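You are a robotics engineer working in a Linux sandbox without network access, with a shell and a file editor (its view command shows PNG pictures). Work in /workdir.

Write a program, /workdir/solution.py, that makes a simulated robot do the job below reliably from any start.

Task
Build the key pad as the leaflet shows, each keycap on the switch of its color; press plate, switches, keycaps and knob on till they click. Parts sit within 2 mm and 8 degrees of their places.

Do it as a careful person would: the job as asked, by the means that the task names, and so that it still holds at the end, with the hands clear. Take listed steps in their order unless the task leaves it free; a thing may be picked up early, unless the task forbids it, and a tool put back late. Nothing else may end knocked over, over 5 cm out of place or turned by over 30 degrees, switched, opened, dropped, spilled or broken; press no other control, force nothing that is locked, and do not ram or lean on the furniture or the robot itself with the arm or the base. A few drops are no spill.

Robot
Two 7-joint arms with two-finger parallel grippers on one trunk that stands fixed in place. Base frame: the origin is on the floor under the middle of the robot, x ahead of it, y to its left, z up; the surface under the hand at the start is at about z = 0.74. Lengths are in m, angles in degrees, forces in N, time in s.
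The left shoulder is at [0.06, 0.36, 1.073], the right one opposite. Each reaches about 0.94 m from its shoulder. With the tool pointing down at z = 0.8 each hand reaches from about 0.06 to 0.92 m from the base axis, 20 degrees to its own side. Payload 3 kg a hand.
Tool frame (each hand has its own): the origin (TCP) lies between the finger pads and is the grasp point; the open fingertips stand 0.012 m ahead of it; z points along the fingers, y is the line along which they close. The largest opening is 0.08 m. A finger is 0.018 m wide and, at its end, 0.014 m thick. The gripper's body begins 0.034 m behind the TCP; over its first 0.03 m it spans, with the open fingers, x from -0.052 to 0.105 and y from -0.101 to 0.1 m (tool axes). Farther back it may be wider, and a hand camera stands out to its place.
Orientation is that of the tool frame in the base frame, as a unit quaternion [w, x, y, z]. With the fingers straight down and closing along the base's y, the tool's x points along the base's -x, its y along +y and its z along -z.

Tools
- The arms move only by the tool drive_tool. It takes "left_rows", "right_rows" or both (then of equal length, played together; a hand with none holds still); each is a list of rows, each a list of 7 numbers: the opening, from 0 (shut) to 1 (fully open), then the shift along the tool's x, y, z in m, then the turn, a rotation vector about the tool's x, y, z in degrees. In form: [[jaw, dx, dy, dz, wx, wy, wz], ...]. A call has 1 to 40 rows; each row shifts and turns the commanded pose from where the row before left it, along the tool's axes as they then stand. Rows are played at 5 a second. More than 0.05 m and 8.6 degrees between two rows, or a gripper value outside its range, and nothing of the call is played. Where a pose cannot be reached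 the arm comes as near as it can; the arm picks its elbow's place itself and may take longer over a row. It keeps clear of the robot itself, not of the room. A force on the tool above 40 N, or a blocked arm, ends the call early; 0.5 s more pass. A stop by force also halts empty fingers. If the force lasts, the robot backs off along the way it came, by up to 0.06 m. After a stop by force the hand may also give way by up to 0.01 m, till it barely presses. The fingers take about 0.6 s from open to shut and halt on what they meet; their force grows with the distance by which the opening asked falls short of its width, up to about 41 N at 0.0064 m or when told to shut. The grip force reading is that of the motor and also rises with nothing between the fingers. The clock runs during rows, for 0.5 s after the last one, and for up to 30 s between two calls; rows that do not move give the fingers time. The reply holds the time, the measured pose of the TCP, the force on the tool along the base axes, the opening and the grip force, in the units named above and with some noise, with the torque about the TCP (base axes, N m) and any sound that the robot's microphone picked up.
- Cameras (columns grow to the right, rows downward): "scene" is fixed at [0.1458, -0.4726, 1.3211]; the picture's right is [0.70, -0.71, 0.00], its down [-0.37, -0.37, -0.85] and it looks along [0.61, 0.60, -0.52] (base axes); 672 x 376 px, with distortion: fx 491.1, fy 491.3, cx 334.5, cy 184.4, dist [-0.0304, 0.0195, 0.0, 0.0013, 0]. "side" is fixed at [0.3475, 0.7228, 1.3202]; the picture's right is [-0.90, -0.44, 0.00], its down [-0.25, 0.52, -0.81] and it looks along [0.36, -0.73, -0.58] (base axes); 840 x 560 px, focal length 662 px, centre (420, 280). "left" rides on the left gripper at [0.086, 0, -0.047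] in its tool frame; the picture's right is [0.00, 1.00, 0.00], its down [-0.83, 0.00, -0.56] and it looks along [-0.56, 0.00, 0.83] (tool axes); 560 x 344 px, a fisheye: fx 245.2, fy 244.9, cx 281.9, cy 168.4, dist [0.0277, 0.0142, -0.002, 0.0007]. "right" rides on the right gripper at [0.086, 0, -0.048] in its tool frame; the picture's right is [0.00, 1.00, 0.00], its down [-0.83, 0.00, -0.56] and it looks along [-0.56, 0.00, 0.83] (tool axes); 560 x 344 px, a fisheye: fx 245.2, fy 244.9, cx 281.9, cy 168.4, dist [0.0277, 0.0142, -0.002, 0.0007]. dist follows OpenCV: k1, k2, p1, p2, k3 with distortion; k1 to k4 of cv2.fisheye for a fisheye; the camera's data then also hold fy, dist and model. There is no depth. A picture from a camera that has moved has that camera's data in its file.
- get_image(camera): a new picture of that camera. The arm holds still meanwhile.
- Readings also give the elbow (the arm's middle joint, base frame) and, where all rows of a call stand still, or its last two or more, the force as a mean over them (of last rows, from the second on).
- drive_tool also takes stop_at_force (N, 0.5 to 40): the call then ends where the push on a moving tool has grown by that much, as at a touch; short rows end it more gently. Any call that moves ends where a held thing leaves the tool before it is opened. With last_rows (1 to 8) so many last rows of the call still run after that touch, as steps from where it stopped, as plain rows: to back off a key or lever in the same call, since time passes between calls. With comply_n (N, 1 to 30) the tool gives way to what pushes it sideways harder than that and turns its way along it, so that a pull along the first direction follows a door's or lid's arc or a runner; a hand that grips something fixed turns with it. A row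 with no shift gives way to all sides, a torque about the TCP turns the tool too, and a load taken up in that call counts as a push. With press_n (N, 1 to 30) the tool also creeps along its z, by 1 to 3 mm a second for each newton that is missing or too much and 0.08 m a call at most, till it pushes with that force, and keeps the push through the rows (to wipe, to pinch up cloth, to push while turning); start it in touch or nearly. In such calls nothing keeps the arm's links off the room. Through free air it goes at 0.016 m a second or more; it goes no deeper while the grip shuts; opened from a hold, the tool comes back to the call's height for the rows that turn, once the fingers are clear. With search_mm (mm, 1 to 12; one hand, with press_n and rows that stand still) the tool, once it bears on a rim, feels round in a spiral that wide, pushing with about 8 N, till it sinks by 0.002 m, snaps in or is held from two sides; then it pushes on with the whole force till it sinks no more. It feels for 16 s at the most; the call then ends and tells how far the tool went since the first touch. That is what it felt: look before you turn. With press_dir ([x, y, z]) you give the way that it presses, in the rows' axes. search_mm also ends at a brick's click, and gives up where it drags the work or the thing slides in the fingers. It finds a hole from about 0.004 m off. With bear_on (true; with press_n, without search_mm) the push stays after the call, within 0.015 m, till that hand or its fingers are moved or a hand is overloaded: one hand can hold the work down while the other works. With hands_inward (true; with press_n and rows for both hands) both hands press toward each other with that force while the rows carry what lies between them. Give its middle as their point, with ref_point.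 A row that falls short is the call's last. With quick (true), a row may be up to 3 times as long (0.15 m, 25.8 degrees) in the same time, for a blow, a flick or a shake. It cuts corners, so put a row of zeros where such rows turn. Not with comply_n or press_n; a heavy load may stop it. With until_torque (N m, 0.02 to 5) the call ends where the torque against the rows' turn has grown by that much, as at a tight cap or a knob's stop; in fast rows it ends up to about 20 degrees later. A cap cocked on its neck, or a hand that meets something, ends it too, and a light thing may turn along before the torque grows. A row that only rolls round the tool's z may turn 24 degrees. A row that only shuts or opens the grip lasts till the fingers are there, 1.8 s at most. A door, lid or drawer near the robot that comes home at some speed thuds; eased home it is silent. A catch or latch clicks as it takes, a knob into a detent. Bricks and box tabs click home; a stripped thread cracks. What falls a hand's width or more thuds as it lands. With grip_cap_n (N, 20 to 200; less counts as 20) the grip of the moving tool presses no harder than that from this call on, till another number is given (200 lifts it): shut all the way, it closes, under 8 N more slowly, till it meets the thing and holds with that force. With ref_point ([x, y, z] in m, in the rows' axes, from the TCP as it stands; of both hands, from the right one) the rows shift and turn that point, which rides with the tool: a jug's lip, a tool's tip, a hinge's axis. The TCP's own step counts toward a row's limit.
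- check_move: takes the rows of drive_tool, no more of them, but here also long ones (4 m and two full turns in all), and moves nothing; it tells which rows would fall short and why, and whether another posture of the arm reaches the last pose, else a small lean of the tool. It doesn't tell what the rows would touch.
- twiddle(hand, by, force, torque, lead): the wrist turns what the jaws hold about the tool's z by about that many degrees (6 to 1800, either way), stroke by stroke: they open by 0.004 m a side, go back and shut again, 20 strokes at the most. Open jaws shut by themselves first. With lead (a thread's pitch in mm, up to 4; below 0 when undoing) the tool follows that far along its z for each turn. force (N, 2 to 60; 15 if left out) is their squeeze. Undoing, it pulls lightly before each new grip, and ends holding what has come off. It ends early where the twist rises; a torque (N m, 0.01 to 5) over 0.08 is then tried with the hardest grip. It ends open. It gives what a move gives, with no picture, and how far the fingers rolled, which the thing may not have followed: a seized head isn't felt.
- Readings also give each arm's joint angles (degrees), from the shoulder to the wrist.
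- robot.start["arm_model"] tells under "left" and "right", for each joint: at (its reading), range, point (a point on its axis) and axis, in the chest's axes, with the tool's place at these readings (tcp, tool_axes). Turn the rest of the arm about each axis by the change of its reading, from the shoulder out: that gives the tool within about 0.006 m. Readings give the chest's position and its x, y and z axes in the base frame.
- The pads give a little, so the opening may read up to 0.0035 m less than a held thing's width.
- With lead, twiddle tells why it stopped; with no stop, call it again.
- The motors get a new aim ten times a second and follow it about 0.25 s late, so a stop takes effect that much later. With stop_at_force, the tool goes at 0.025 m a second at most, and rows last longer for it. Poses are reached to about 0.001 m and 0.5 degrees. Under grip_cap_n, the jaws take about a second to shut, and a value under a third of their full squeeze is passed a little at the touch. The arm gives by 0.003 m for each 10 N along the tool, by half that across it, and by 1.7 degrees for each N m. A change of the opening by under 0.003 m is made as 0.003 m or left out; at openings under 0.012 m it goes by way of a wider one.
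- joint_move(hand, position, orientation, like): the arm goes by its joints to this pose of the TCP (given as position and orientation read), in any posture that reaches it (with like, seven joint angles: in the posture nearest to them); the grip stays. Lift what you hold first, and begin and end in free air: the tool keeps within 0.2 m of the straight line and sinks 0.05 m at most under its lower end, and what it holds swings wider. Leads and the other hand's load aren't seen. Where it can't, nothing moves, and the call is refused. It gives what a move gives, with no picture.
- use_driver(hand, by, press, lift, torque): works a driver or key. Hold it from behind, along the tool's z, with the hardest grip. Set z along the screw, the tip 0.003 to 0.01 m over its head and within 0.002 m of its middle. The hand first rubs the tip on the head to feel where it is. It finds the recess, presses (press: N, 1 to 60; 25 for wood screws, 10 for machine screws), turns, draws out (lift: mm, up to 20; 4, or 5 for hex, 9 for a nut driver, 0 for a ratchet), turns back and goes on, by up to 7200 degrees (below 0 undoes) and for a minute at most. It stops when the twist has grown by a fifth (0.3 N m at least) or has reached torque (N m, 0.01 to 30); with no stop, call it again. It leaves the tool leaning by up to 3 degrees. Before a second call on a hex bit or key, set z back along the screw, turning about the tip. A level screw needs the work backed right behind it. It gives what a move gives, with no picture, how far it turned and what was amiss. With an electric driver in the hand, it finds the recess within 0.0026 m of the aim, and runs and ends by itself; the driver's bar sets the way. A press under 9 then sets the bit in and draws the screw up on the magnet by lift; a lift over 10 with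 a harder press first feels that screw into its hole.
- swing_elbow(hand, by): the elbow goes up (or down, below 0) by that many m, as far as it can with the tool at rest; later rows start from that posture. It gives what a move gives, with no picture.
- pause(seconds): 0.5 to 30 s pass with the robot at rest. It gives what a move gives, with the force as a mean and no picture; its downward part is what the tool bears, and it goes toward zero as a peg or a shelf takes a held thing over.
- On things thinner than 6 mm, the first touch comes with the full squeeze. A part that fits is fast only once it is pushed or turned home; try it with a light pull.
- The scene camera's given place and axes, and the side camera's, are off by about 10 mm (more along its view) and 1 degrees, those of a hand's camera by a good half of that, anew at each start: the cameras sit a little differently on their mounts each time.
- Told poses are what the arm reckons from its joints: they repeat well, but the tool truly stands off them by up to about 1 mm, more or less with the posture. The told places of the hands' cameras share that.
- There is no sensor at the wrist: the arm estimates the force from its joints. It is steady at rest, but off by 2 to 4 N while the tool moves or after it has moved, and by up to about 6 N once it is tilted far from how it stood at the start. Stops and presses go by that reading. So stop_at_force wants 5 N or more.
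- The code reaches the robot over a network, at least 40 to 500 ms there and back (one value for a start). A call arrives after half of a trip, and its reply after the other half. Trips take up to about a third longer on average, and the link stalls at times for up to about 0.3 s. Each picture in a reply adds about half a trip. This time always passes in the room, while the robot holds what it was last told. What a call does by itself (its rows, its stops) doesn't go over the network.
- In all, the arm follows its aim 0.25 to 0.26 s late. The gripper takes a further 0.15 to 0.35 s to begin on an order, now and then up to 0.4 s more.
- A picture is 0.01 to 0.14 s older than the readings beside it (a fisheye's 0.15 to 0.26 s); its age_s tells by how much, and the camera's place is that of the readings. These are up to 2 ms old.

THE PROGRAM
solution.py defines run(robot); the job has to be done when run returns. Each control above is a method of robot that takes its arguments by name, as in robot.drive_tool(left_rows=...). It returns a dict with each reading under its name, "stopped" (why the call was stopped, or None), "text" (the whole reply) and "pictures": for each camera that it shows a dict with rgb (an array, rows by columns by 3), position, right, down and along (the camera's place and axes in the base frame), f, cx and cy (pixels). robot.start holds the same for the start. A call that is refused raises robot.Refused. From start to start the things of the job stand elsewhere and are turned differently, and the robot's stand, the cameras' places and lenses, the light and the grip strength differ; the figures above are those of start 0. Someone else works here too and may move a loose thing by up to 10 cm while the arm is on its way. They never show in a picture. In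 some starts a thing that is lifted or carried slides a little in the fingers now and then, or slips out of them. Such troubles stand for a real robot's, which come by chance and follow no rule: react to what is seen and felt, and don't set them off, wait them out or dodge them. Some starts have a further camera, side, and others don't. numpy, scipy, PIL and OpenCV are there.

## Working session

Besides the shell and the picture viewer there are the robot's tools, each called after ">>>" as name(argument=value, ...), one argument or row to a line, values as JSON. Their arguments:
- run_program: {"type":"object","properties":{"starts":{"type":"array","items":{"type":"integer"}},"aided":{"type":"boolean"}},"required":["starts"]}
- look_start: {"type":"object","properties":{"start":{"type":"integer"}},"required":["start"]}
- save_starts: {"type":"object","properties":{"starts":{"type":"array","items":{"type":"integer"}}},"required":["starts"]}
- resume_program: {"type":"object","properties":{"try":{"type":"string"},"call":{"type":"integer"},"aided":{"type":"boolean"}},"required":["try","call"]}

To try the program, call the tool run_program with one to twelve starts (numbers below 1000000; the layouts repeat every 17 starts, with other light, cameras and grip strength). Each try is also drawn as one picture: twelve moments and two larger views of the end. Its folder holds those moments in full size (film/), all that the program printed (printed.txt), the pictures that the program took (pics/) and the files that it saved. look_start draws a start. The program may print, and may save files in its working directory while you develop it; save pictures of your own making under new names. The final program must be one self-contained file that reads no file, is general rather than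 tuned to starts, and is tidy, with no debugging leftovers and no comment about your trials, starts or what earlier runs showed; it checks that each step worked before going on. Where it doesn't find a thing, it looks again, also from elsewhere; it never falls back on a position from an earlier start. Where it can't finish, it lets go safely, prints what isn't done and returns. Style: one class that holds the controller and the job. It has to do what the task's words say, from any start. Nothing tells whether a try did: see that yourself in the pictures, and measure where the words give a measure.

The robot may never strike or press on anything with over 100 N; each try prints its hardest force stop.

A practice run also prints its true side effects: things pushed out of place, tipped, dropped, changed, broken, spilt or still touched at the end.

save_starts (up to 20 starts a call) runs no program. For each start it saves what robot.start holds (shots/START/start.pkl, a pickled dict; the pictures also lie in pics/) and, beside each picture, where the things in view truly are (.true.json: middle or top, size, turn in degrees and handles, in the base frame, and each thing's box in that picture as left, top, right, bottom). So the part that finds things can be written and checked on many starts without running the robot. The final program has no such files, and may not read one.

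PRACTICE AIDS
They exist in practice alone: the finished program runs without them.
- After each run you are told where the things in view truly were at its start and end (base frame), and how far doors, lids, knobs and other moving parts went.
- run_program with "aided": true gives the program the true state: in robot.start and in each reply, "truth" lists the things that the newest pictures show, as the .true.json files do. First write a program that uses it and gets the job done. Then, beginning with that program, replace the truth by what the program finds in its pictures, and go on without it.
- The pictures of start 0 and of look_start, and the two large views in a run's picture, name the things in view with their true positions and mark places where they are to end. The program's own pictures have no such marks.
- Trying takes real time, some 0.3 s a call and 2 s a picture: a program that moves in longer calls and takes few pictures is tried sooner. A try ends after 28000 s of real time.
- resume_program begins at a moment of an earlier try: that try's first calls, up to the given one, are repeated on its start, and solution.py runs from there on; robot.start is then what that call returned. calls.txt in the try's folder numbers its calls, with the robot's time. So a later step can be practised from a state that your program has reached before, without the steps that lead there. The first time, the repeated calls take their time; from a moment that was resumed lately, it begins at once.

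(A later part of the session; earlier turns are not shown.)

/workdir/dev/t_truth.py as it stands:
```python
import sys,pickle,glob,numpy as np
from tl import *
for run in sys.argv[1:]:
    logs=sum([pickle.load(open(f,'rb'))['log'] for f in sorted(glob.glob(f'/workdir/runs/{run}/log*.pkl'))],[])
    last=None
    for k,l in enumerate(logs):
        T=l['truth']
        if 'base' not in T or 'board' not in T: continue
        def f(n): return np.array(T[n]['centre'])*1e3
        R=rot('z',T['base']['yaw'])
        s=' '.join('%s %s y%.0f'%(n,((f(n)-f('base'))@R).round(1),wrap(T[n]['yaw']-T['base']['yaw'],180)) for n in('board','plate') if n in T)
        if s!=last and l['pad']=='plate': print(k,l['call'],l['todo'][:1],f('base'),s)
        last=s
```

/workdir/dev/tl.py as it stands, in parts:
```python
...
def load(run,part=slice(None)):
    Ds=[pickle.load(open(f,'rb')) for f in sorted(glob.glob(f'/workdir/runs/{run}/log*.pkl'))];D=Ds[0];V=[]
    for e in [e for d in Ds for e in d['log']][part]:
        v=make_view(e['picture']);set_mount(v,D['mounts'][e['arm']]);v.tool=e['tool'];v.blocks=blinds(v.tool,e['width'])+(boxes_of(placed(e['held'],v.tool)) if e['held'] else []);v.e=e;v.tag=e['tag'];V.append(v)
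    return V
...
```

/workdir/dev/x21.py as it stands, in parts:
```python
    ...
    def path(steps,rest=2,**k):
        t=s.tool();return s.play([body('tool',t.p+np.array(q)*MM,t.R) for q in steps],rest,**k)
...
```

>>> run_program(
  starts=[26,2,13,8,0,16,4,14,20,28],
  aided=true,
)

```text
start 26: the program ran to its end; ended at 1446 s after 701 calls; force stops 0; side effects: none; picture: runs/071_start26/film.png
truly, at the start (base frame, m): pad base middle [0.714, -0.223, 0.754], turned -90.0 degrees; pad circuit board middle [0.667, -0.479, 0.767], turned 55.0 degrees; switch plate middle [0.758, -0.416, 0.757], turned 89.0 degrees; red switch middle [0.737, -0.019, 0.752], turned 90.0 degrees; yellow switch middle [0.642, 0.055, 0.752], turned -91.0 degrees; blue switch middle [0.78, -0.017, 0.752], turned 8.0 degrees; green switch middle [0.73, 0.014, 0.752], turned 70.0 degrees; orange switch middle [0.826, 0.077, 0.749], turned 54.0 degrees; purple switch middle [0.746, 0.07, 0.752], turned 141.0 degrees; red keycap middle [0.686, -0.019, 0.749], turned 90.0 degrees; yellow keycap middle [0.768, 0.021, 0.749], turned 92.0 degrees; blue keycap middle [0.638, -0.063, 0.749], turned 90.0 degrees; green keycap middle [0.791, -0.078, 0.749], turned 23.0 degrees; orange keycap middle [0.686, 0.025, 0.749], turned 90.0 degrees; purple keycap middle [0.725, -0.08, 0.749], turned 62.0 degrees; volume knob middle [0.71, 0.063, 0.752], turned 90.0 degrees
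truly, at the end (base frame, m): pad base middle [0.721, -0.221, 0.754], turned -91.0 degrees; pad circuit board middle [0.721, -0.221, 0.77], turned 89.0 degrees; switch plate middle [0.721, -0.221, 0.763], turned 89.0 degrees; red switch middle [0.737, -0.019, 0.752], turned 90.0 degrees; yellow switch middle [0.642, 0.055, 0.752], turned -91.0 degrees; blue switch middle [0.78, -0.017, 0.752], turned 8.0 degrees; green switch middle [0.73, 0.014, 0.752], turned 70.0 degrees; orange switch middle [0.826, 0.077, 0.749], turned 54.0 degrees; purple switch middle [0.746, 0.07, 0.752], turned 141.0 degrees; red keycap middle [0.686, -0.019, 0.749], turned 90.0 degrees; yellow keycap middle [0.768, 0.021, 0.749], turned 92.0 degrees; blue keycap middle [0.638, -0.063, 0.749], turned 90.0 degrees; green keycap middle [0.791, -0.078, 0.749], turned 23.0 degrees; orange keycap middle [0.686, 0.025, 0.749], turned 90.0 degrees; purple keycap middle [0.725, -0.08, 0.749], turned 62.0 degrees; volume knob middle [0.71, 0.063, 0.752], turned 90.0 degrees
no glitch
calls 701 t 1445.7

start 2: the program ran to its end; ended at 582 s after 273 calls; force stops 0; side effects: none; picture: runs/071_start2/film.png
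truly, at the start (base frame, m): pad base middle [0.667, 0.123, 0.754], turned -30.0 degrees; pad circuit board middle [0.745, 0.308, 0.767], turned 49.0 degrees; switch plate middle [0.64, 0.329, 0.757], turned -91.0 degrees; red switch middle [0.8, 0.004, 0.748], turned -34.0 degrees; yellow switch middle [0.639, -0.155, 0.752], turned 155.0 degrees; blue switch middle [0.805, -0.185, 0.748], turned 155.0 degrees; green switch middle [0.595, -0.055, 0.752], turned 2.0 degrees; orange switch middle [0.606, -0.104, 0.752], turned 84.0 degrees; purple switch middle [0.72, -0.129, 0.752], turned 122.0 degrees; red keycap middle [0.602, -0.155, 0.749], turned -9.0 degrees; yellow keycap middle [0.776, -0.144, 0.749], turned 27.0 degrees; blue keycap middle [0.781, -0.038, 0.749], turned 0.0 degrees; green keycap middle [0.659, -0.033, 0.749], turned -125.0 degrees; orange keycap middle [0.808, -0.087, 0.745], turned -3.0 degrees; purple keycap middle [0.725, -0.048, 0.749], turned 89.0 degrees; volume knob middle [0.657, -0.108, 0.752], turned -114.0 degrees
truly, at the end (base frame, m): pad base middle [0.667, 0.12, 0.754], turned -30.0 degrees; pad circuit board middle [0.67, 0.119, 0.769], turned -30.0 degrees; switch plate middle [0.668, 0.12, 0.763], turned -30.0 degrees; red switch middle [0.8, 0.004, 0.748], turned -34.0 degrees; yellow switch middle [0.639, -0.155, 0.752], turned 155.0 degrees; blue switch middle [0.805, -0.185, 0.748], turned 155.0 degrees; green switch middle [0.595, -0.055, 0.752], turned 2.0 degrees; orange switch middle [0.606, -0.104, 0.752], turned 84.0 degrees; purple switch middle [0.72, -0.129, 0.752], turned 122.0 degrees; red keycap middle [0.602, -0.155, 0.749], turned -9.0 degrees; yellow keycap middle [0.776, -0.144, 0.749],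 turned 27.0 degrees; blue keycap middle [0.781, -0.038, 0.749], turned 0.0 degrees; green keycap middle [0.659, -0.033, 0.749], turned -125.0 degrees; orange keycap middle [0.808, -0.087, 0.745], turned -3.0 degrees; purple keycap middle [0.725, -0.048, 0.749], turned 89.0 degrees; volume knob middle [0.657, -0.108, 0.752], turned -114.0 degrees
GLITCH block 13 roll -2.2 pops 1 [ 3.1   0.63 15.  ]
calls 273 t 581.5

start 13: the program ran to its end; ended at 1463 s after 703 calls; force stops 0; side effects: none; picture: runs/071_start13/film.png
truly, at the start (base frame, m): pad base middle [0.698, -0.241, 0.754], turned 159.0 degrees; pad circuit board middle [0.651, -0.433, 0.766], turned 173.0 degrees; switch plate middle [0.759, -0.415, 0.757], turned 91.0 degrees; red switch middle [0.789, -0.028, 0.752], turned 178.0 degrees; yellow switch middle [0.785, 0.025, 0.752], turned 90.0 degrees; blue switch middle [0.598, -0.101, 0.748], turned -38.0 degrees; green switch middle [0.696, -0.013, 0.752], turned -177.0 degrees; orange switch middle [0.755, -0.068, 0.752], turned -66.0 degrees; purple switch middle [0.748, 0.069, 0.752], turned 2.0 degrees; red keycap middle [0.638, -0.026, 0.749], turned 72.0 degrees; yellow keycap middle [0.625, 0.057, 0.749], turned -94.0 degrees; blue keycap middle [0.638, -0.063, 0.749], turned 90.0 degrees; green keycap middle [0.79, 0.061, 0.749], turned -155.0 degrees; orange keycap middle [0.797, -0.072, 0.749], turned -21.0 degrees; purple keycap middle [0.686, -0.063, 0.749], turned 90.0 degrees; volume knob middle [0.749, -0.021, 0.752], turned -176.0 degrees
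truly, at the end (base frame, m): pad base middle [0.707, -0.241, 0.754], turned 158.0 degrees; pad circuit board middle [0.707, -0.241, 0.77], turned -22.0 degrees; switch plate middle [0.707, -0.241, 0.763], turned -22.0 degrees; red switch middle [0.789, -0.028, 0.752], turned 178.0 degrees; yellow switch middle [0.785, 0.025, 0.752], turned 90.0 degrees; blue switch middle [0.598, -0.101, 0.748], turned -38.0 degrees; green switch middle [0.696, -0.013, 0.752], turned -177.0 degrees; orange switch middle [0.755, -0.068, 0.752], turned -66.0 degrees; purple switch middle [0.748, 0.069, 0.752], turned 2.0 degrees; red keycap middle [0.638, -0.026, 0.749], turned 72.0 degrees; yellow keycap middle [0.625, 0.057, 0.749], turned -94.0 degrees; blue keycap middle [0.638, -0.063, 0.749], turned 90.0 degrees; green keycap middle [0.79, 0.061, 0.749], turned -155.0 degrees; orange keycap middle [0.797, -0.072, 0.749], turned -21.0 degrees; purple keycap middle [0.686, -0.063, 0.749], turned 90.0 degrees; volume knob middle [0.749, -0.021, 0.752], turned -176.0 degrees
no glitch
calls 703 t 1462.7

start 8: the program ran to its end; ended at 1507 s after 697 calls; force stops 0; side effects: none; picture: runs/071_start8/film.png
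truly, at the start (base frame, m): pad base middle [0.67, -0.168, 0.754], turned -34.0 degrees; pad circuit board middle [0.604, -0.359, 0.768], turned 94.0 degrees; switch plate middle [0.699, -0.352, 0.757], turned 94.0 degrees; red switch middle [0.726, 0.031, 0.752], turned -69.0 degrees; yellow switch middle [0.574, 0.025, 0.752], turned 60.0 degrees; blue switch middle [0.606, 0.12, 0.752], turned -3.0 degrees; green switch middle [0.735, -0.013, 0.752], turned 90.0 degrees; orange switch middle [0.704, 0.066, 0.752], turned -27.0 degrees; purple switch middle [0.706, 0.113, 0.752], turned 121.0 degrees; red keycap middle [0.743, 0.118, 0.749], turned 129.0 degrees; yellow keycap middle [0.675, -0.027, 0.749], turned -36.0 degrees; blue keycap middle [0.588, -0.013, 0.749], turned 90.0 degrees; green keycap middle [0.772, -0.055, 0.745], turned 94.0 degrees; orange keycap middle [0.683, 0.013, 0.749], turned 51.0 degrees; purple keycap middle [0.636, -0.013, 0.749], turned 90.0 degrees; volume knob middle [0.72, -0.071, 0.748], turned -58.0 degrees
truly, at the end (base frame, m): pad base middle [0.673, -0.174, 0.754], turned -34.0 degrees; pad circuit board middle [0.673, -0.174, 0.77], turned -34.0 degrees; switch plate middle [0.673, -0.174, 0.763], turned -34.0 degrees; red switch middle [0.726, 0.031, 0.752], turned -69.0 degrees; yellow switch middle [0.574, 0.025, 0.752], turned 60.0 degrees; blue switch middle [0.606, 0.12, 0.752], turned -3.0 degrees; green switch middle [0.735, -0.013, 0.752], turned 90.0 degrees; orange switch middle [0.704, 0.066, 0.752], turned -27.0 degrees; purple switch middle [0.706, 0.113, 0.752], turned 121.0 degrees; red keycap middle [0.743, 0.118, 0.749], turned 129.0 degrees; yellow keycap middle [0.675, -0.027, 0.749],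 turned -36.0 degrees; blue keycap middle [0.588, -0.013, 0.749], turned 90.0 degrees; green keycap middle [0.772, -0.055, 0.745], turned 94.0 degrees; orange keycap middle [0.683, 0.013, 0.749], turned 51.0 degrees; purple keycap middle [0.636, -0.013, 0.749], turned 90.0 degrees; volume knob middle [0.72, -0.071, 0.748], turned -58.0 degrees
no glitch
calls 697 t 1506.5

start 0: the program ran to its end; ended at 413 s after 212 calls; force stops 0; side effects: none; picture: runs/071_start0/film.png
truly, at the start (base frame, m): pad base middle [0.651, 0.102, 0.754], turned -152.0 degrees; pad circuit board middle [0.735, 0.304, 0.768], turned -105.0 degrees; switch plate middle [0.643, 0.328, 0.757], turned -105.0 degrees; red switch middle [0.648, -0.072, 0.752], turned 47.0 degrees; yellow switch middle [0.737, -0.028, 0.752], turned -27.0 degrees; blue switch middle [0.882, -0.189, 0.748], turned 142.0 degrees; green switch middle [0.65, -0.033, 0.752], turned -176.0 degrees; orange switch middle [0.684, -0.037, 0.752], turned -94.0 degrees; purple switch middle [0.574, -0.118, 0.748], turned -18.0 degrees; red keycap middle [0.76, -0.09, 0.749], turned 170.0 degrees; yellow keycap middle [0.762, -0.125, 0.749], turned -90.0 degrees; blue keycap middle [0.736, -0.167, 0.749], turned 76.0 degrees; green keycap middle [0.662, -0.123, 0.749], turned -113.0 degrees; orange keycap middle [0.647, -0.166, 0.749], turned 104.0 degrees; purple keycap middle [0.722, -0.124, 0.749], turned -35.0 degrees; volume knob middle [0.616, -0.126, 0.752], turned -19.0 degrees
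truly, at the end (base frame, m): pad base middle [0.653, 0.104, 0.754], turned -153.0 degrees; pad circuit board middle [0.65, 0.102, 0.769], turned -153.0 degrees; switch plate middle [0.653, 0.104, 0.763], turned -153.0 degrees; red switch middle [0.648, -0.072, 0.752], turned 47.0 degrees; yellow switch middle [0.737, -0.028, 0.752], turned -27.0 degrees; blue switch middle [0.882, -0.189, 0.748], turned 142.0 degrees; green switch middle [0.65, -0.033, 0.752], turned -176.0 degrees; orange switch middle [0.684, -0.037, 0.752], turned -94.0 degrees; purple switch middle [0.574, -0.118, 0.748], turned -18.0 degrees; red keycap middle [0.76, -0.09, 0.749], turned 170.0 degrees; yellow keycap middle [0.762, -0.125, 0.749], turned -90.0 degrees; blue keycap middle [0.736, -0.167, 0.749], turned 76.0 degrees; green keycap middle [0.662, -0.123, 0.749], turned -113.0 degrees; orange keycap middle [0.647, -0.166, 0.749], turned 104.0 degrees; purple keycap middle [0.722, -0.124, 0.749], turned -35.0 degrees; volume knob middle [0.616, -0.126, 0.752], turned -19.0 degrees
GLITCH block 8 roll 2.6 pops 1 [ 3.58  0.42 15.  ]
calls 212 t 412.8

start 16: the program ran to its end; ended at 626 s after 307 calls; force stops 1, the hardest at 221 N; side effects: none; picture: runs/071_start16/film.png
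truly, at the start (base frame, m): pad base middle [0.669, -0.141, 0.754], turned -172.0 degrees; pad circuit board middle [0.592, -0.442, 0.765], turned 26.0 degrees; switch plate middle [0.703, -0.368, 0.757], turned 87.0 degrees; red switch middle [0.657, 0.069, 0.752], turned -11.0 degrees; yellow switch middle [0.545, 0.089, 0.749], turned -105.0 degrees; blue switch middle [0.739, 0.032, 0.752], turned 36.0 degrees; green switch middle [0.622, 0.117, 0.752], turned -77.0 degrees; orange switch middle [0.701, -0.025, 0.752], turned -42.0 degrees; purple switch middle [0.718, 0.145, 0.749], turned 106.0 degrees; red keycap middle [0.603, 0.065, 0.749], turned -5.0 degrees; yellow keycap middle [0.741, 0.077, 0.749], turned 21.0 degrees; blue keycap middle [0.631, 0.025, 0.749], turned -61.0 degrees; green keycap middle [0.64, -0.028, 0.749], turned -38.0 degrees; orange keycap middle [0.658, 0.119, 0.749], turned 72.0 degrees; purple keycap middle [0.545, 0.011, 0.745], turned -1.0 degrees; volume knob middle [0.695, 0.078, 0.752], turned -107.0 degrees
truly, at the end (base frame, m): pad base middle [0.674, -0.144, 0.754], turned -173.0 degrees; pad circuit board middle [0.672, -0.145, 0.769], turned -173.0 degrees; switch plate middle [0.674, -0.144, 0.763], turned -173.0 degrees; red switch middle [0.657, 0.069, 0.752], turned -11.0 degrees; yellow switch middle [0.545, 0.089, 0.749], turned -105.0 degrees; blue switch middle [0.739, 0.032, 0.752], turned 36.0 degrees; green switch middle [0.622, 0.117, 0.752], turned -77.0 degrees; orange switch middle [0.701, -0.025, 0.752], turned -42.0 degrees; purple switch middle [0.718, 0.145, 0.749], turned 106.0 degrees; red keycap middle [0.603, 0.065, 0.749], turned -5.0 degrees; yellow keycap middle [0.741, 0.077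, 0.749], turned 21.0 degrees; blue keycap middle [0.631, 0.025, 0.749], turned -61.0 degrees; green keycap middle [0.64, -0.028, 0.749], turned -38.0 degrees; orange keycap middle [0.658, 0.119, 0.749], turned 72.0 degrees; purple keycap middle [0.545, 0.011, 0.745], turned -1.0 degrees; volume knob middle [0.695, 0.078, 0.752], turned -107.0 degrees
GLITCH block 17 roll -2.6 pops 0 [ 2.11  0.75 15.  ]
calls 307 t 625.6

start 4: the program ran to its end; ended at 1376 s after 682 calls; force stops 0; side effects: none; picture: runs/071_start4/film.png
truly, at the start (base frame, m): pad base middle [0.637, -0.224, 0.754], turned 172.0 degrees; pad circuit board middle [0.61, -0.404, 0.768], turned 89.0 degrees; switch plate middle [0.705, -0.405, 0.757], turned 89.0 degrees; red switch middle [0.75, -0.026, 0.752], turned -5.0 degrees; yellow switch middle [0.735, 0.025, 0.752], turned 90.0 degrees; blue switch middle [0.703, -0.002, 0.752], turned 122.0 degrees; green switch middle [0.735, -0.063, 0.752], turned 90.0 degrees; orange switch middle [0.774, -0.098, 0.748], turned -127.0 degrees; purple switch middle [0.593, 0.073, 0.752], turned 162.0 degrees; red keycap middle [0.663, 0.003, 0.749], turned -123.0 degrees; yellow keycap middle [0.717, 0.071, 0.749], turned -1.0 degrees; blue keycap middle [0.645, 0.07, 0.749], turned 163.0 degrees; green keycap middle [0.678, -0.036, 0.749], turned 24.0 degrees; orange keycap middle [0.604, 0.037, 0.749], turned -150.0 degrees; purple keycap middle [0.741, -0.109, 0.745], turned -85.0 degrees; volume knob middle [0.601, -0.024, 0.752], turned -14.0 degrees
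truly, at the end (base frame, m): pad base middle [0.646, -0.229, 0.754], turned 173.0 degrees; pad circuit board middle [0.646, -0.229, 0.77], turned -7.0 degrees; switch plate middle [0.646, -0.229, 0.763], turned -7.0 degrees; red switch middle [0.75, -0.026, 0.752], turned -5.0 degrees; yellow switch middle [0.735, 0.025, 0.752], turned 90.0 degrees; blue switch middle [0.703, -0.002, 0.752], turned 122.0 degrees; green switch middle [0.735, -0.063, 0.752], turned 90.0 degrees; orange switch middle [0.774, -0.098, 0.748], turned -127.0 degrees; purple switch middle [0.593, 0.073, 0.752], turned 162.0 degrees; red keycap middle [0.663, 0.003, 0.749], turned -123.0 degrees; yellow keycap middle [0.717, 0.071, 0.749], turned -1.0 degrees; blue keycap middle [0.645, 0.07, 0.749], turned 163.0 degrees; green keycap middle [0.678, -0.036, 0.749], turned 24.0 degrees; orange keycap middle [0.604, 0.037, 0.749], turned -150.0 degrees; purple keycap middle [0.741, -0.109, 0.745], turned -85.0 degrees; volume knob middle [0.601, -0.024, 0.752], turned -14.0 degrees
no glitch
calls 682 t 1375.6

start 14: the program ran to its end; ended at 1534 s after 724 calls; force stops 0; side effects: none; picture: runs/071_start14/film.png
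truly, at the start (base frame, m): pad base middle [0.613, -0.122, 0.754], turned -83.0 degrees; pad circuit board middle [0.61, -0.29, 0.767], turned -60.0 degrees; switch plate middle [0.705, -0.315, 0.757], turned 90.0 degrees; red switch middle [0.594, 0.165, 0.752], turned -25.0 degrees; yellow switch middle [0.592, 0.122, 0.752], turned 56.0 degrees; blue switch middle [0.687, 0.125, 0.752], turned 90.0 degrees; green switch middle [0.612, 0.031, 0.752], turned -24.0 degrees; orange switch middle [0.775, 0.051, 0.748], turned 76.0 degrees; purple switch middle [0.776, 0.118, 0.749], turned -122.0 degrees; red keycap middle [0.776, 0.083, 0.745], turned -4.0 degrees; yellow keycap middle [0.719, 0.168, 0.749], turned 50.0 degrees; blue keycap middle [0.703, 0.034, 0.749], turned 30.0 degrees; green keycap middle [0.602, 0.07, 0.749], turned -31.0 degrees; orange keycap middle [0.646, 0.159, 0.749], turned -154.0 degrees; purple keycap middle [0.663, 0.078, 0.749], turned -13.0 degrees; volume knob middle [0.726, 0.116, 0.752], turned -136.0 degrees
truly, at the end (base frame, m): pad base middle [0.609, -0.121, 0.754], turned -82.0 degrees; pad circuit board middle [0.609, -0.12, 0.77], turned 98.0 degrees; switch plate middle [0.609, -0.121, 0.763], turned 98.0 degrees; red switch middle [0.594, 0.165, 0.752], turned -25.0 degrees; yellow switch middle [0.592, 0.122, 0.752], turned 56.0 degrees; blue switch middle [0.687, 0.125, 0.752], turned 90.0 degrees; green switch middle [0.612, 0.031, 0.752], turned -24.0 degrees; orange switch middle [0.775, 0.051, 0.748], turned 76.0 degrees; purple switch middle [0.776, 0.118, 0.749], turned -122.0 degrees; red keycap middle [0.776, 0.083, 0.745], turned -4.0 degrees; yellow keycap middle [0.719, 0.168, 0.749], turned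 50.0 degrees; blue keycap middle [0.703, 0.034, 0.749], turned 30.0 degrees; green keycap middle [0.602, 0.07, 0.749], turned -31.0 degrees; orange keycap middle [0.646, 0.159, 0.749], turned -154.0 degrees; purple keycap middle [0.663, 0.078, 0.749], turned -13.0 degrees; volume knob middle [0.726, 0.116, 0.752], turned -136.0 degrees
no glitch
calls 724 t 1534.1

start 20: the program ran to its end; ended at 1428 s after 715 calls; force stops 0; side effects: none; picture: runs/071_start20/film.png
truly, at the start (base frame, m): pad base middle [0.72, 0.118, 0.754], turned -87.0 degrees; pad circuit board middle [0.746, 0.308, 0.768], turned -92.0 degrees; switch plate middle [0.651, 0.312, 0.757], turned -92.0 degrees; red switch middle [0.607, -0.064, 0.752], turned 87.0 degrees; yellow switch middle [0.615, -0.125, 0.752], turned -90.0 degrees; blue switch middle [0.658, -0.161, 0.752], turned -8.0 degrees; green switch middle [0.646, -0.045, 0.752], turned -38.0 degrees; orange switch middle [0.684, 0.009, 0.748], turned 90.0 degrees; purple switch middle [0.615, -0.081, 0.752], turned -90.0 degrees; red keycap middle [0.608, -0.156, 0.749], turned -7.0 degrees; yellow keycap middle [0.685, -0.082, 0.749], turned 14.0 degrees; blue keycap middle [0.739, -0.026, 0.749], turned 11.0 degrees; green keycap middle [0.722, -0.096, 0.749], turned 85.0 degrees; orange keycap middle [0.677, -0.126, 0.749], turned -29.0 degrees; purple keycap middle [0.68, -0.045, 0.749], turned -165.0 degrees; volume knob middle [0.733, -0.162, 0.752], turned 115.0 degrees
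truly, at the end (base frame, m): pad base middle [0.719, 0.118, 0.754], turned -88.0 degrees; pad circuit board middle [0.718, 0.118, 0.77], turned -87.0 degrees; switch plate middle [0.719, 0.118, 0.763], turned -88.0 degrees; red switch middle [0.607, -0.064, 0.752], turned 87.0 degrees; yellow switch middle [0.615, -0.125, 0.752], turned -90.0 degrees; blue switch middle [0.658, -0.161, 0.752], turned -8.0 degrees; green switch middle [0.646, -0.045, 0.752], turned -38.0 degrees; orange switch middle [0.684, 0.009, 0.748], turned 90.0 degrees; purple switch middle [0.615, -0.081, 0.752], turned -90.0 degrees; red keycap middle [0.608, -0.156, 0.749], turned -7.0 degrees; yellow keycap middle [0.685, -0.082, 0.749], turned 14.0 degrees; blue keycap middle [0.739, -0.026, 0.749], turned 11.0 degrees; green keycap middle [0.722, -0.096, 0.749], turned 85.0 degrees; orange keycap middle [0.677, -0.126, 0.749], turned -29.0 degrees; purple keycap middle [0.68, -0.045, 0.749], turned -165.0 degrees; volume knob middle [0.733, -0.162, 0.752], turned 115.0 degrees
no glitch
calls 715 t 1427.4

start 28: the program ran to its end; ended at 1575 s after 718 calls; force stops 0; side effects: none; picture: runs/071_start28/film.png
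truly, at the start (base frame, m): pad base middle [0.704, -0.112, 0.754], turned -64.0 degrees; pad circuit board middle [0.664, -0.3, 0.768], turned 90.0 degrees; switch plate middle [0.759, -0.299, 0.757], turned 90.0 degrees; red switch middle [0.738, 0.051, 0.752], turned 136.0 degrees; yellow switch middle [0.739, 0.163, 0.752], turned 70.0 degrees; blue switch middle [0.726, 0.086, 0.752], turned 1.0 degrees; green switch middle [0.826, 0.023, 0.749], turned -120.0 degrees; orange switch middle [0.792, 0.172, 0.752], turned -22.0 degrees; purple switch middle [0.786, 0.04, 0.752], turned -2.0 degrees; red keycap middle [0.638, 0.023, 0.749], turned -96.0 degrees; yellow keycap middle [0.638, 0.125, 0.749], turned 90.0 degrees; blue keycap middle [0.593, 0.164, 0.745], turned 4.0 degrees; green keycap middle [0.728, 0.019, 0.749], turned -4.0 degrees; orange keycap middle [0.701, 0.122, 0.749], turned -41.0 degrees; purple keycap middle [0.686, 0.037, 0.749], turned 90.0 degrees; volume knob middle [0.777, 0.076, 0.752], turned -90.0 degrees
truly, at the end (base frame, m): pad base middle [0.71, -0.109, 0.754], turned -64.0 degrees; pad circuit board middle [0.71, -0.109, 0.77], turned 116.0 degrees; switch plate middle [0.71, -0.109, 0.763], turned 116.0 degrees; red switch middle [0.738, 0.051, 0.752], turned 136.0 degrees; yellow switch middle [0.739, 0.163, 0.752], turned 70.0 degrees; blue switch middle [0.726, 0.086, 0.752], turned 1.0 degrees; green switch middle [0.826, 0.023, 0.749], turned -120.0 degrees; orange switch middle [0.792, 0.172, 0.752], turned -22.0 degrees; purple switch middle [0.786, 0.04, 0.752], turned -2.0 degrees; red keycap middle [0.638, 0.023, 0.749], turned -96.0 degrees; yellow keycap middle [0.638, 0.125, 0.749], turned 90.0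 degrees; blue keycap middle [0.593, 0.164, 0.745], turned 4.0 degrees; green keycap middle [0.728, 0.019, 0.749], turned -4.0 degrees; orange keycap middle [0.701, 0.122, 0.749], turned -41.0 degrees; purple keycap middle [0.686, 0.037, 0.749], turned 90.0 degrees; volume knob middle [0.777, 0.076, 0.752], turned -90.0 degrees
no glitch
calls 718 t 1574.2
```

```bash
cd /workdir/runs; for r in 071_start2 071_start0 070_start26 070_start2 070_start13 070_start8; do echo == $r; grep -B4 -m1 "pop" $r/trace.txt | cut -c1-150; done; echo == 16; grep -B5 -A1 -m1 "force" 071_start16/trace.txt | cut -c1-170
```

```text
== 071_start2
 263   31   561 . l 3 [667.2 119.1 783. ] F [-1.3 -0.2 -1.9] w69.8  
 264   31   562 . l 1 [667.7 119.4 780.7] F [-0.8 -1.3  1.3] w0.0  
 265   31   564 . l 4 [666.7 119.9 777.1] F [-1.1 -2.3  1.1] w0.0  stopped in row 5 (left hand): the force on the tool changed 
 266   31   566 . l 2 [666.7 119.8 777.1] F [-1.  -2.1  1.4] w0.0  stopped in row 3 (left hand): the force on the tool changed 
 267   31   567 . l 1 [666.8 119.7 779.1] F [-1.2 -0.6  0.3] w0.0 ['heard: pop'] 
== 071_start0
 199   29   387 . l 0 [651.9 104.1 769.3] F [-0.4  0.   1.5] w57.6  
 200   29   389 . l 0 [651.9 104.1 769.3] F [-0.4  0.4  1.4] w69.6  
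 201   29   391 . l 3 [651.6 104.2 782.9] F [ 0.3 -1.4  0.8] w69.6  
 202   29   392 . l 1 [652.2 104.  782.2] F [ 0.2 -0.5  0.7] w0.0  
 203   29   394 . l 5 [651.  101.6 777.5] F [-1.5 -2.2  4.1] w0.0 ['heard: pop'] stopped in row 6 (left hand): the force on the tool changed 
== 070_start26
 377   54   946 < locate   <plate [ 728.63 -220.34  765.25] y88.0 t0.0 s0.95> (0.2s)
 378   54   950 . r 14 [ 728.  -233.4  827.8] F [ 0.9  0.9 -1.4] w0.0  
 379   54   952 . r 2 [ 728.2 -232.9  797.5] F [ 1.1  0.4 -1.9] w0.0  
 380   54   954 . r 4 [ 728.1 -232.9  781.6] F [ 0.6  1.  -1.4] w0.0  
 381   54   956 . r 4 [ 728.8 -230.4  780.1] F [ 1.6  2.  -0.4] w0.0 ['heard: pop'] stopped in row 5 (right hand): the force on the tool changed
== 070_start2
 267   44   686 . l 1 [635.1 135.6 780.7] F [0.2 0.5 0.1] w0.0  
 268   44   687 . l 4 [635.2 135.6 777. ] F [-0.7 -0.1  1.4] w0.0  stopped in row 5 (left hand): the force on the tool changed 
 269   44   689 . l 2 [635.1 135.7 777. ] F [-3.8  1.   7.9] w0.0  stopped in row 4 (left hand): the force on the tool changed 
 270   44   690 . l 1 [635.1 135.8 779.1] F [-0.3 -0.6  0.3] w0.0  
 271   44   693 . l 34 [637.  134.6 777.1] F [ 0.7 -1.3  1. ] w3.8 ['heard: pop'] stopped in row 8 (left hand): the force on the tool passed i
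== 070_start13
 230   39   529   < track plate True <plate [ 702.44 -240.5   764.43] y-21.9 t0.2 s0.97> (0.0s)
 230   39   529 < locate   <plate [ 702.44 -240.5   764.43] y-21.9 t0.2 s0.97> (0.2s)
 231   39   532 . r 6 [ 690.1 -235.7  797. ] F [ 1.1 -0.5  0.4] w0.0  
 232   39   534 . r 4 [ 690.4 -235.5  780.7] F [0.5 0.2 0.7] w0.0  
 233   39   536 . r 4 [ 690.1 -235.6  777. ] F [ 1.1 -1.1  2.5] w0.0 ['heard: pop'] stopped in row 5 (right hand): the force on the tool changed
== 070_start8
 294   44   740 . r 34 [ 639.9 -149.3  777.2] F [0.5 0.  1.3] w0.0  
 295   44   747 . r 34 [ 639.2 -149.9  777.2] F [0.4 0.5 1.5] w0.0  
 296   44   754 . r 34 [ 640.1 -149.4  777.2] F [0.4 0.7 1.1] w0.0  
 297   44   762 . r 34 [ 640.  -149.2  777.2] F [0.3 0.2 1.8] w0.0  
 298   44   764 . r 34 [ 641.6 -149.8  777.3] F [0.5 1.5 1.6] w0.0 ['heard: pop'] stopped in row 5 (right hand): the force on the tool passed 
== 16
  49   16    94     < check_hold  [<board [-12.69   1.1   11.38] y-179.9 t172.8 s0.00>, 0.9792] <board [-12.69   1.1   11.38] y-179.9 t172.8 s0.00> true [-14.31  -0.63  1
  49   16    94     < track base True <base [ 669.19 -142.3   738.42] y-172.1 t0.5 s0.88> (0.0s)
  49   16    94   < line_up  <tool [ 682.76 -139.09  768.17] y8.0 t173.0 s0.00>  (0.2s)
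  49   16    94   > feel_in [<tool [ 682.76 -139.09  768.17] y8.0 t173.0 s0.00>, False]
  50   16    96     . r 4 [ 683.3 -139.   783.6] F [ 0.3 -0.3 -0.5] w56.5  
  51   16   100     . r 18 [ 683.4 -139.6  771.5] F [ 0.1 -0.2 -1. ] w56.5  stopped in row 17 (right hand): the force on the tool change
  52   16   103     . r 11 [ 683.7 -139.3  770.4] F [-0.1  0.7  0.2] w56.5  
```

```bash
cd /workdir/runs; for f in $(ls -d 0[3-6][0-9]_start*); do n=$(grep -c "heard: pop" $f/trace.txt 2>/dev/null); [ "${n:-0}" -gt 0 ] && echo -n "$f:$n "; done; echo; for r in 037_start0 049_start16 061_start13 067_start33; do echo "== $r"; (cd ../dev; python3 t_truth.py $r 2>/dev/null| awk '{print}' | grep -m1 " 15\. *\]" | cut -c1-160); grep -B6 -A1 "heard: pop" $r/trace.txt | cut -c1-150 | head -36; done
```

```text
033_start2:1 037_start0:1 038_start0:3 038_start12:2 049_start16:4 061_start13:5 063_start23:1 067_start33:1 
== 037_start0
119 679 ['green keycap'] [655. 103. 754.] board [ 3.1 -0.5 15. ] y0 plate [0. 0. 9.] y0
 669  118  1451   < plan_grip green keycap <grip left sq1 c2.9 o26.0 [680.33 139.85 785.51] y28 l23>  (0.0s)
 669  118  1451   > pick [green keycap, <grip left sq1 c2.9 o26.0 [680.33 139.85 785.51] y28 l23>, [<>, <>]]
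 670  118  1465     . l 16 [680.4 139.5 847.3] F [-1.1 -0.8  2.1] w25.8  
 671  118  1467     . l 2 [680.  139.9 817.8] F [-1.5 -0.2  2.4] w25.8  
 673  119  1469     . l 5 [680.5 139.8 797.6] F [-0.5 -1.   2.7] w25.8  
 674  119  1472     . l 7 [680.6 140.  785.4] F [-0.2 -1.4  3. ] w25.8  
 675  119  1474     . l 0 [680.8 139.7 785.7] F [-0.1 -0.2  3.8] w17.1 ['heard: pop'] 
 676  119  1476     . l 5 [680.  139.9 809.5] F [-1.5 -0.7  0.3] w17.1  
== 049_start16
43 224 ['blue switch'] [ 670. -142.  754.] board [ 3.1  0.6 15. ] y0 plate [0. 0. 9.] y0
 206   43   438     . r 6 [ 684.7 -154.9  786. ] F [0.3 0.1 0.1] w12.5  
 207   43   439     . r 5 [ 685.1 -154.7  784.2] F [1.3 0.2 1.6] w12.5  stopped in row 4 (right hand): the force on the tool changed
 208   43   442     . r 11 [ 685.6 -155.4  784.2] F [0.3 0.1 1.7] w12.5  
 209   43   444     . r 4 [ 685.4 -155.6  784.2] F [-0.3 -0.1  0.2] w12.5  stopped in row 4 (right hand): the force on the tool changed
 210   43   447     . r 11 [ 685.8 -155.7  784.2] F [ 0.  -1.3  3.2] w12.5  
 211   43   448     . r 4 [ 685.3 -155.7  784.2] F [ 0.1 -1.2  0.6] w12.5  stopped in row 4 (right hand): the force on the tool changed
 212   43   453     . r 19 [ 685.1 -155.6  783.7] F [-0.8  0.6  1.3] w12.5 ['heard: pop'] 
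 213   43   454     . r 3 [ 684.7 -155.2  780.6] F [-2.1 -0.2  5.8] w12.5  
--
 245   47   513     . r 1 [ 656.8 -159.4  780.2] F [-0.4  0.2  3.9] w12.5  
 246   47   514     . r 1 [ 656.8 -159.3  780.1] F [-2.6 -0.6  8.2] w12.5  
 247   47   515     . r 1 [ 656.8 -159.3  780. ] F [-1.8 -0.8 11.4] w12.5  
 248   47   517     . r 1 [ 656.7 -159.1  779.9] F [-1.1 -1.1 14.7] w12.5  
 249   47   518     . r 1 [ 656.7 -159.1  779.9] F [-0.7 -1.7 17.7] w12.5  
 250   47   520     . r 1 [ 657.  -159.   780.1] F [-2.1 -0.6 22.3] w12.5 ['heard: snap'] 
 251   47   521     . r 4 [ 656.9 -159.2  780.4] F [-0.2  0.9  0.2] w12.5 ['heard: pop'] 
 251   47   521   < push  True  (0.0s)
--
 276   51   569     . r 1 [ 708.4 -122.   779.7] F [-0.9 -1.9  9.7] w12.5  
 277   51   570     . r 1 [ 708.4 -122.   779.6] F [-3.3 -1.4 14.6] w12.5  
 278   51   572     . r 1 [ 708.4 -122.   779.5] F [-1.6 -1.2 16.2] w12.5  
 279   51   573     . r 1 [ 708.4 -122.   778.7] F [-0.7 -1.2 17.8] w12.5 ['heard: snap, snap'] 
 280   51   574     . r 3 [ 708.5 -122.   778.8] F [0.4 1.4 1. ] w12.5  
 280   51   574   < push  True  (0.0s)
 281   51   576   . r 0 [ 708.5 -122.4  778.6] F [0.5 0.3 1. ] w15.6 ['heard: pop'] 
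 282   51   578   . r 5 [ 708.8 -122.2  807.2] F [ 0.3 -0.3 -0.6] w15.4  
--
 313   55   642     . r 1 [ 682.6 -127.9  779.3] F [-2.3 -0.2 12.3] w12.5  
 314   55   644     . r 1 [ 682.6 -127.9  779.2] F [-1.4 -0.5 15.2] w12.5  
 315   55   645     . r 1 [ 682.6 -127.8  779.1] F [-3.2 -1.1 19.2] w12.5  
 316   55   646     . r 1 [ 682.5 -127.8  778. ] F [-0.8  1.  20.5] w12.5 ['heard: snap, snap'] 
 317   55   648     . r 3 [ 682.6 -127.8  778.1] F [0.2 1.  1.1] w12.5  
 317   55   648   < push  True  (0.0s)
 318   55   649   . r 0 [ 682.6 -127.8  778. ] F [-0.2  0.2 -0.3] w15.4 ['heard: pop'] 
 319   55   651   . r 5 [ 682.8 -128.3  806.4] F [ 0.4  0.3 -0.6] w15.4  
== 061_start13
71 400 ['orange switch'] [ 700. -241.  754.] board [-3.2 -0.2 15. ] y0 plate [0. 0. 9.] y0
 389   71   853     . r 5 [ 657.4 -241.   780.4] F [-0.1 -0.3  5. ] w12.7  
 390   71   855     . r 1 [ 657.4 -241.   780.6] F [ 1.3 -0.3  2. ] w12.7  
 390   71   855   < feel_in  True  (0.0s)
 390   71   855   > push [<tool [ 657.66 -240.96  778.52] y158.5 t179.5 s0.00>]
 391   71   856     . r 0 [ 657.4 -241.   780.6] F [ 1.5 -0.4  1.9] w12.7  
 392   71   857     . r 1 [ 657.5 -240.8  780.4] F [ 0.  -0.5  5.4] w12.7  
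 393   71   858     . r 1 [ 658.1 -241.2  780.1] F [0.1 0.3 8.8] w12.7 ['heard: pop'] 
 394   71   859     . r 1 [ 658.1 -241.2  780. ] F [-1.4  0.3 11.3] w12.7  
 395   71   861     . r 1 [ 657.9 -241.2  778.8] F [-2.  -1.9 14. ] w12.7 ['heard: snap, snap'] 
 396   71   862     . r 2 [ 657.9 -241.2  778.9] F [-2.4  0.3  4.6] w12.7  
 396   71   862   < push  True  (0.0s)
 397   71   864   . r 0 [ 657.8 -241.1  778.8] F [ 0.7 -0.6  1.3] w15.7 ['heard: pop'] 
 398   71   866   . r 5 [ 658.5 -241.4  806.3] F [ 0.8 -0.6 -0.9] w15.7 ['heard: snap'] 
--
 419   76   914     . r 4 [ 681.3 -250.6  812.3] F [ 0.8 -0.7  1.7] w12.7  
 420   77   914     < check_hold  [<orange switch [-1.66  1.17 20.27] y-90.4 t177.6 s0.00>, 0.8421] <orange switch [ 0.23  0.   18.8 ] y-90.0 t179.9 s
 420   77   914     < track plate True <plate [ 700.48 -241.05  763.7 ] y-21.7 t0.6 s0.97> (0.1s)
 420   77   914   < line_up  <tool [ 683.18 -250.19  777.71] y158.3 t179.4 s0.00>  (0.2s)
 420   77   914   > feel_in [<tool [ 683.18 -250.19  777.71] y158.3 t179.4 s0.00>, False]
 421   77   916     . r 6 [ 683.4 -250.7  785.3] F [ 0.5 -0.7  1.7] w12.7  
 422   77   918     . r 5 [ 683.2 -250.   782.4] F [-1.7  1.3  2.7] w12.7 ['heard: pop'] stopped in row 5 (right hand): the force on the tool changed
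 423   77   921     . r 11 [ 683.  -250.6  780.6] F [1.1 0.7 0.7] w12.7  
--
 430   77   930     . r 1 [ 683.  -250.3  779.8] F [-1.6 -0.  18.9] w12.7 ['heard: snap'] 
 431   77   931     . r 1 [ 683.  -250.3  779.7] F [-1.  -1.7 22.3] w12.7  
 432   77   932     . r 1 [ 682.9 -250.4  779.6] F [ 1.6  0.4 25. ] w12.7  
 433   77   934     . r 1 [ 682.6 -250.6  778.6] F [-0.   0.5 28. ] w12.7 ['heard: snap'] 
 434   77   936     . r 4 [ 682.7 -250.6  778.7] F [3.6 1.8 0.2] w12.7  
 434   77   936   < push  True  (0.0s)
 435   77   937   . r 0 [ 681.9 -251.2  778.8] F [1.7 0.6 0.8] w15.7 ['heard: pop'] 
 436   77   939   . r 5 [ 681.9 -250.4  806.8] F [ 0.4 -0.3  0.5] w15.7  
--
 517   88  1125     . r 1 [ 707.9 -260.7  779.6] F [-0.9 -0.6 11.4] w12.7  
 518   88  1126     . r 1 [ 707.9 -260.7  779.6] F [-2.8 -0.9 15.4] w12.7  
 519   88  1127     . r 1 [ 707.9 -260.7  779.4] F [-2.3  0.1 18.5] w12.7  
 520   88  1129     . r 1 [ 707.4 -260.6  778.7] F [-1.9 -0.7 20.9] w12.7 ['heard: snap, snap'] 
== 067_start33
137 827 ['knob'] [ 673. -143.  754.] board [ 3.  -0.4 15. ] y0 plate [ 1.  -0.1  9. ] y0
 808  137  1921     > press [<orange keycap [ 684.47 -126.31  771.52] y7.2 t0.0 s0.91>]
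 809  137  1929       . r 3 [ 684.3 -126.4  812.3] F [1.3 0.4 0.3] w0.0  
 810  137  1932       . r 4 [ 684.3 -126.3  796. ] F [ 0.9 -0.8  0.8] w0.0  
 811  137  1933       . r 2 [ 684.4 -126.4  795.1] F [ 0.  -0.9  0.8] w0.0  
 811  137  1933       > push [<tool [ 684.6  -126.19  792.52] y-172.8 t180.0 s0.00>, 2]
 812  137  1935         . r 0 [ 684.4 -126.4  795.1] F [ 0.1 -0.9  0.8] w0.0  
 813  137  1936         . r 1 [ 684.8 -126.1  794.9] F [-1.8 -1.7  5.8] w0.0 ['heard: pop'] 
 814  137  1938         . r 1 [ 684.6 -126.1  794.8] F [-2.7 -2.4  7.8] w0.0 ['heard: snap'] 
```

```bash
cd /workdir; python3 - <<'E'
import json,glob,os,collections
for k in range(17):
    f=glob.glob(f'shots/{k}/**/*scene*.true.json',recursive=True)[0]
    T=json.load(open(f)); T=T if isinstance(T,list) else T.get('things',T)
    b=[t for t in T if t['name']=='pad base'][0]
    runs=[]
    for d in sorted(glob.glob('runs/0[3-7]*_start*')):
        s=int(d.split('start')[1])
        if s%17==k and os.path.exists(d+'/trace.txt'):
            t=open(d+'/trace.txt').read()
            n=t.count('> push')
            if n>=6: runs.append('%s:%d'%(d[5:].replace('_start','_'),n))
    print(k,b['centre'][:2],b['yaw'],(b['yaw']+90)%180-90,runs)
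E
grep -n "221\|passed" runs/071_start16/trace.txt | grep passed | cut -c1-200; grep -B6 -m1 "passed" runs/071_start16/trace.txt | cut -c1-150
```

```text
0 [0.651, 0.102] -152.0 28.0 ['037_0:14', '049_17:14', '067_34:15']
1 [0.735, -0.081] -10.0 -10.0 ['037_1:6', '067_18:15']
2 [0.667, 0.123] -30.0 -30.0 ['033_2:11', '061_19:14']
3 [0.72, 0.118] -87.0 -87.0 []
4 [0.637, -0.224] 172.0 -8.0 ['041_4:14']
5 [0.648, -0.075] 101.0 -79.0 ['037_5:14', '067_22:17']
6 [0.71, -0.095] -74.0 -74.0 ['041_6:8', '061_23:12', '064_23:10']
7 [0.696, -0.146] -29.0 -29.0 ['041_7:14']
8 [0.67, -0.168] -34.0 -34.0 ['061_25:14']
9 [0.714, -0.223] -90.0 -90.0 ['037_9:10']
10 [0.686, -0.084] 152.0 -28.0 ['037_10:10', '061_27:14']
11 [0.704, -0.112] -64.0 -64.0 ['049_11:11', '061_11:12']
12 [0.705, -0.133] 12.0 12.0 ['037_12:10', '067_29:15']
13 [0.698, -0.241] 159.0 -21.0 ['049_13:12', '061_13:14']
14 [0.613, -0.122] -83.0 -83.0 ['037_14:14']
15 [0.701, 0.12] -111.0 69.0 ['049_15:14']
16 [0.669, -0.141] -172.0 8.0 ['049_16:14', '067_33:20']
327: 273   31   555 . r 31 [ 673.7 -145.2  777.4] F [3.  0.9 2.8] w9.9  stopped in row 27 (right hand): the force on the tool passed
 267   31   540 . r 0 [ 672.  -145.2  769.2] F [ 0.1 -0.5 -0.1] w69.5  
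 268   31   542 . r 3 [ 672.4 -145.2  783.6] F [ 1.4  0.5 -0.4] w69.5  
 269   31   544 . r 1 [ 672.4 -145.   781.7] F [ 1.  -0.4 -0.3] w0.0  
 270   31   546 . r 4 [ 672.5 -145.6  777.1] F [-2.2 -1.3  6.1] w0.0  stopped in row 6 (right hand): the force on the tool changed
 271   31   548 . r 2 [ 672.5 -145.5  777.1] F [ 0.3 -0.4  0.8] w0.0  stopped in row 3 (right hand): the force on the tool changed
 272   31   549 . r 1 [ 672.3 -145.7  779.2] F [ 0.4 -0.1  0.2] w0.0  
 273   31   555 . r 31 [ 673.7 -145.2  777.4] F [3.  0.9 2.8] w9.9  stopped in row 27 (right hand): the force on the tool passed
```

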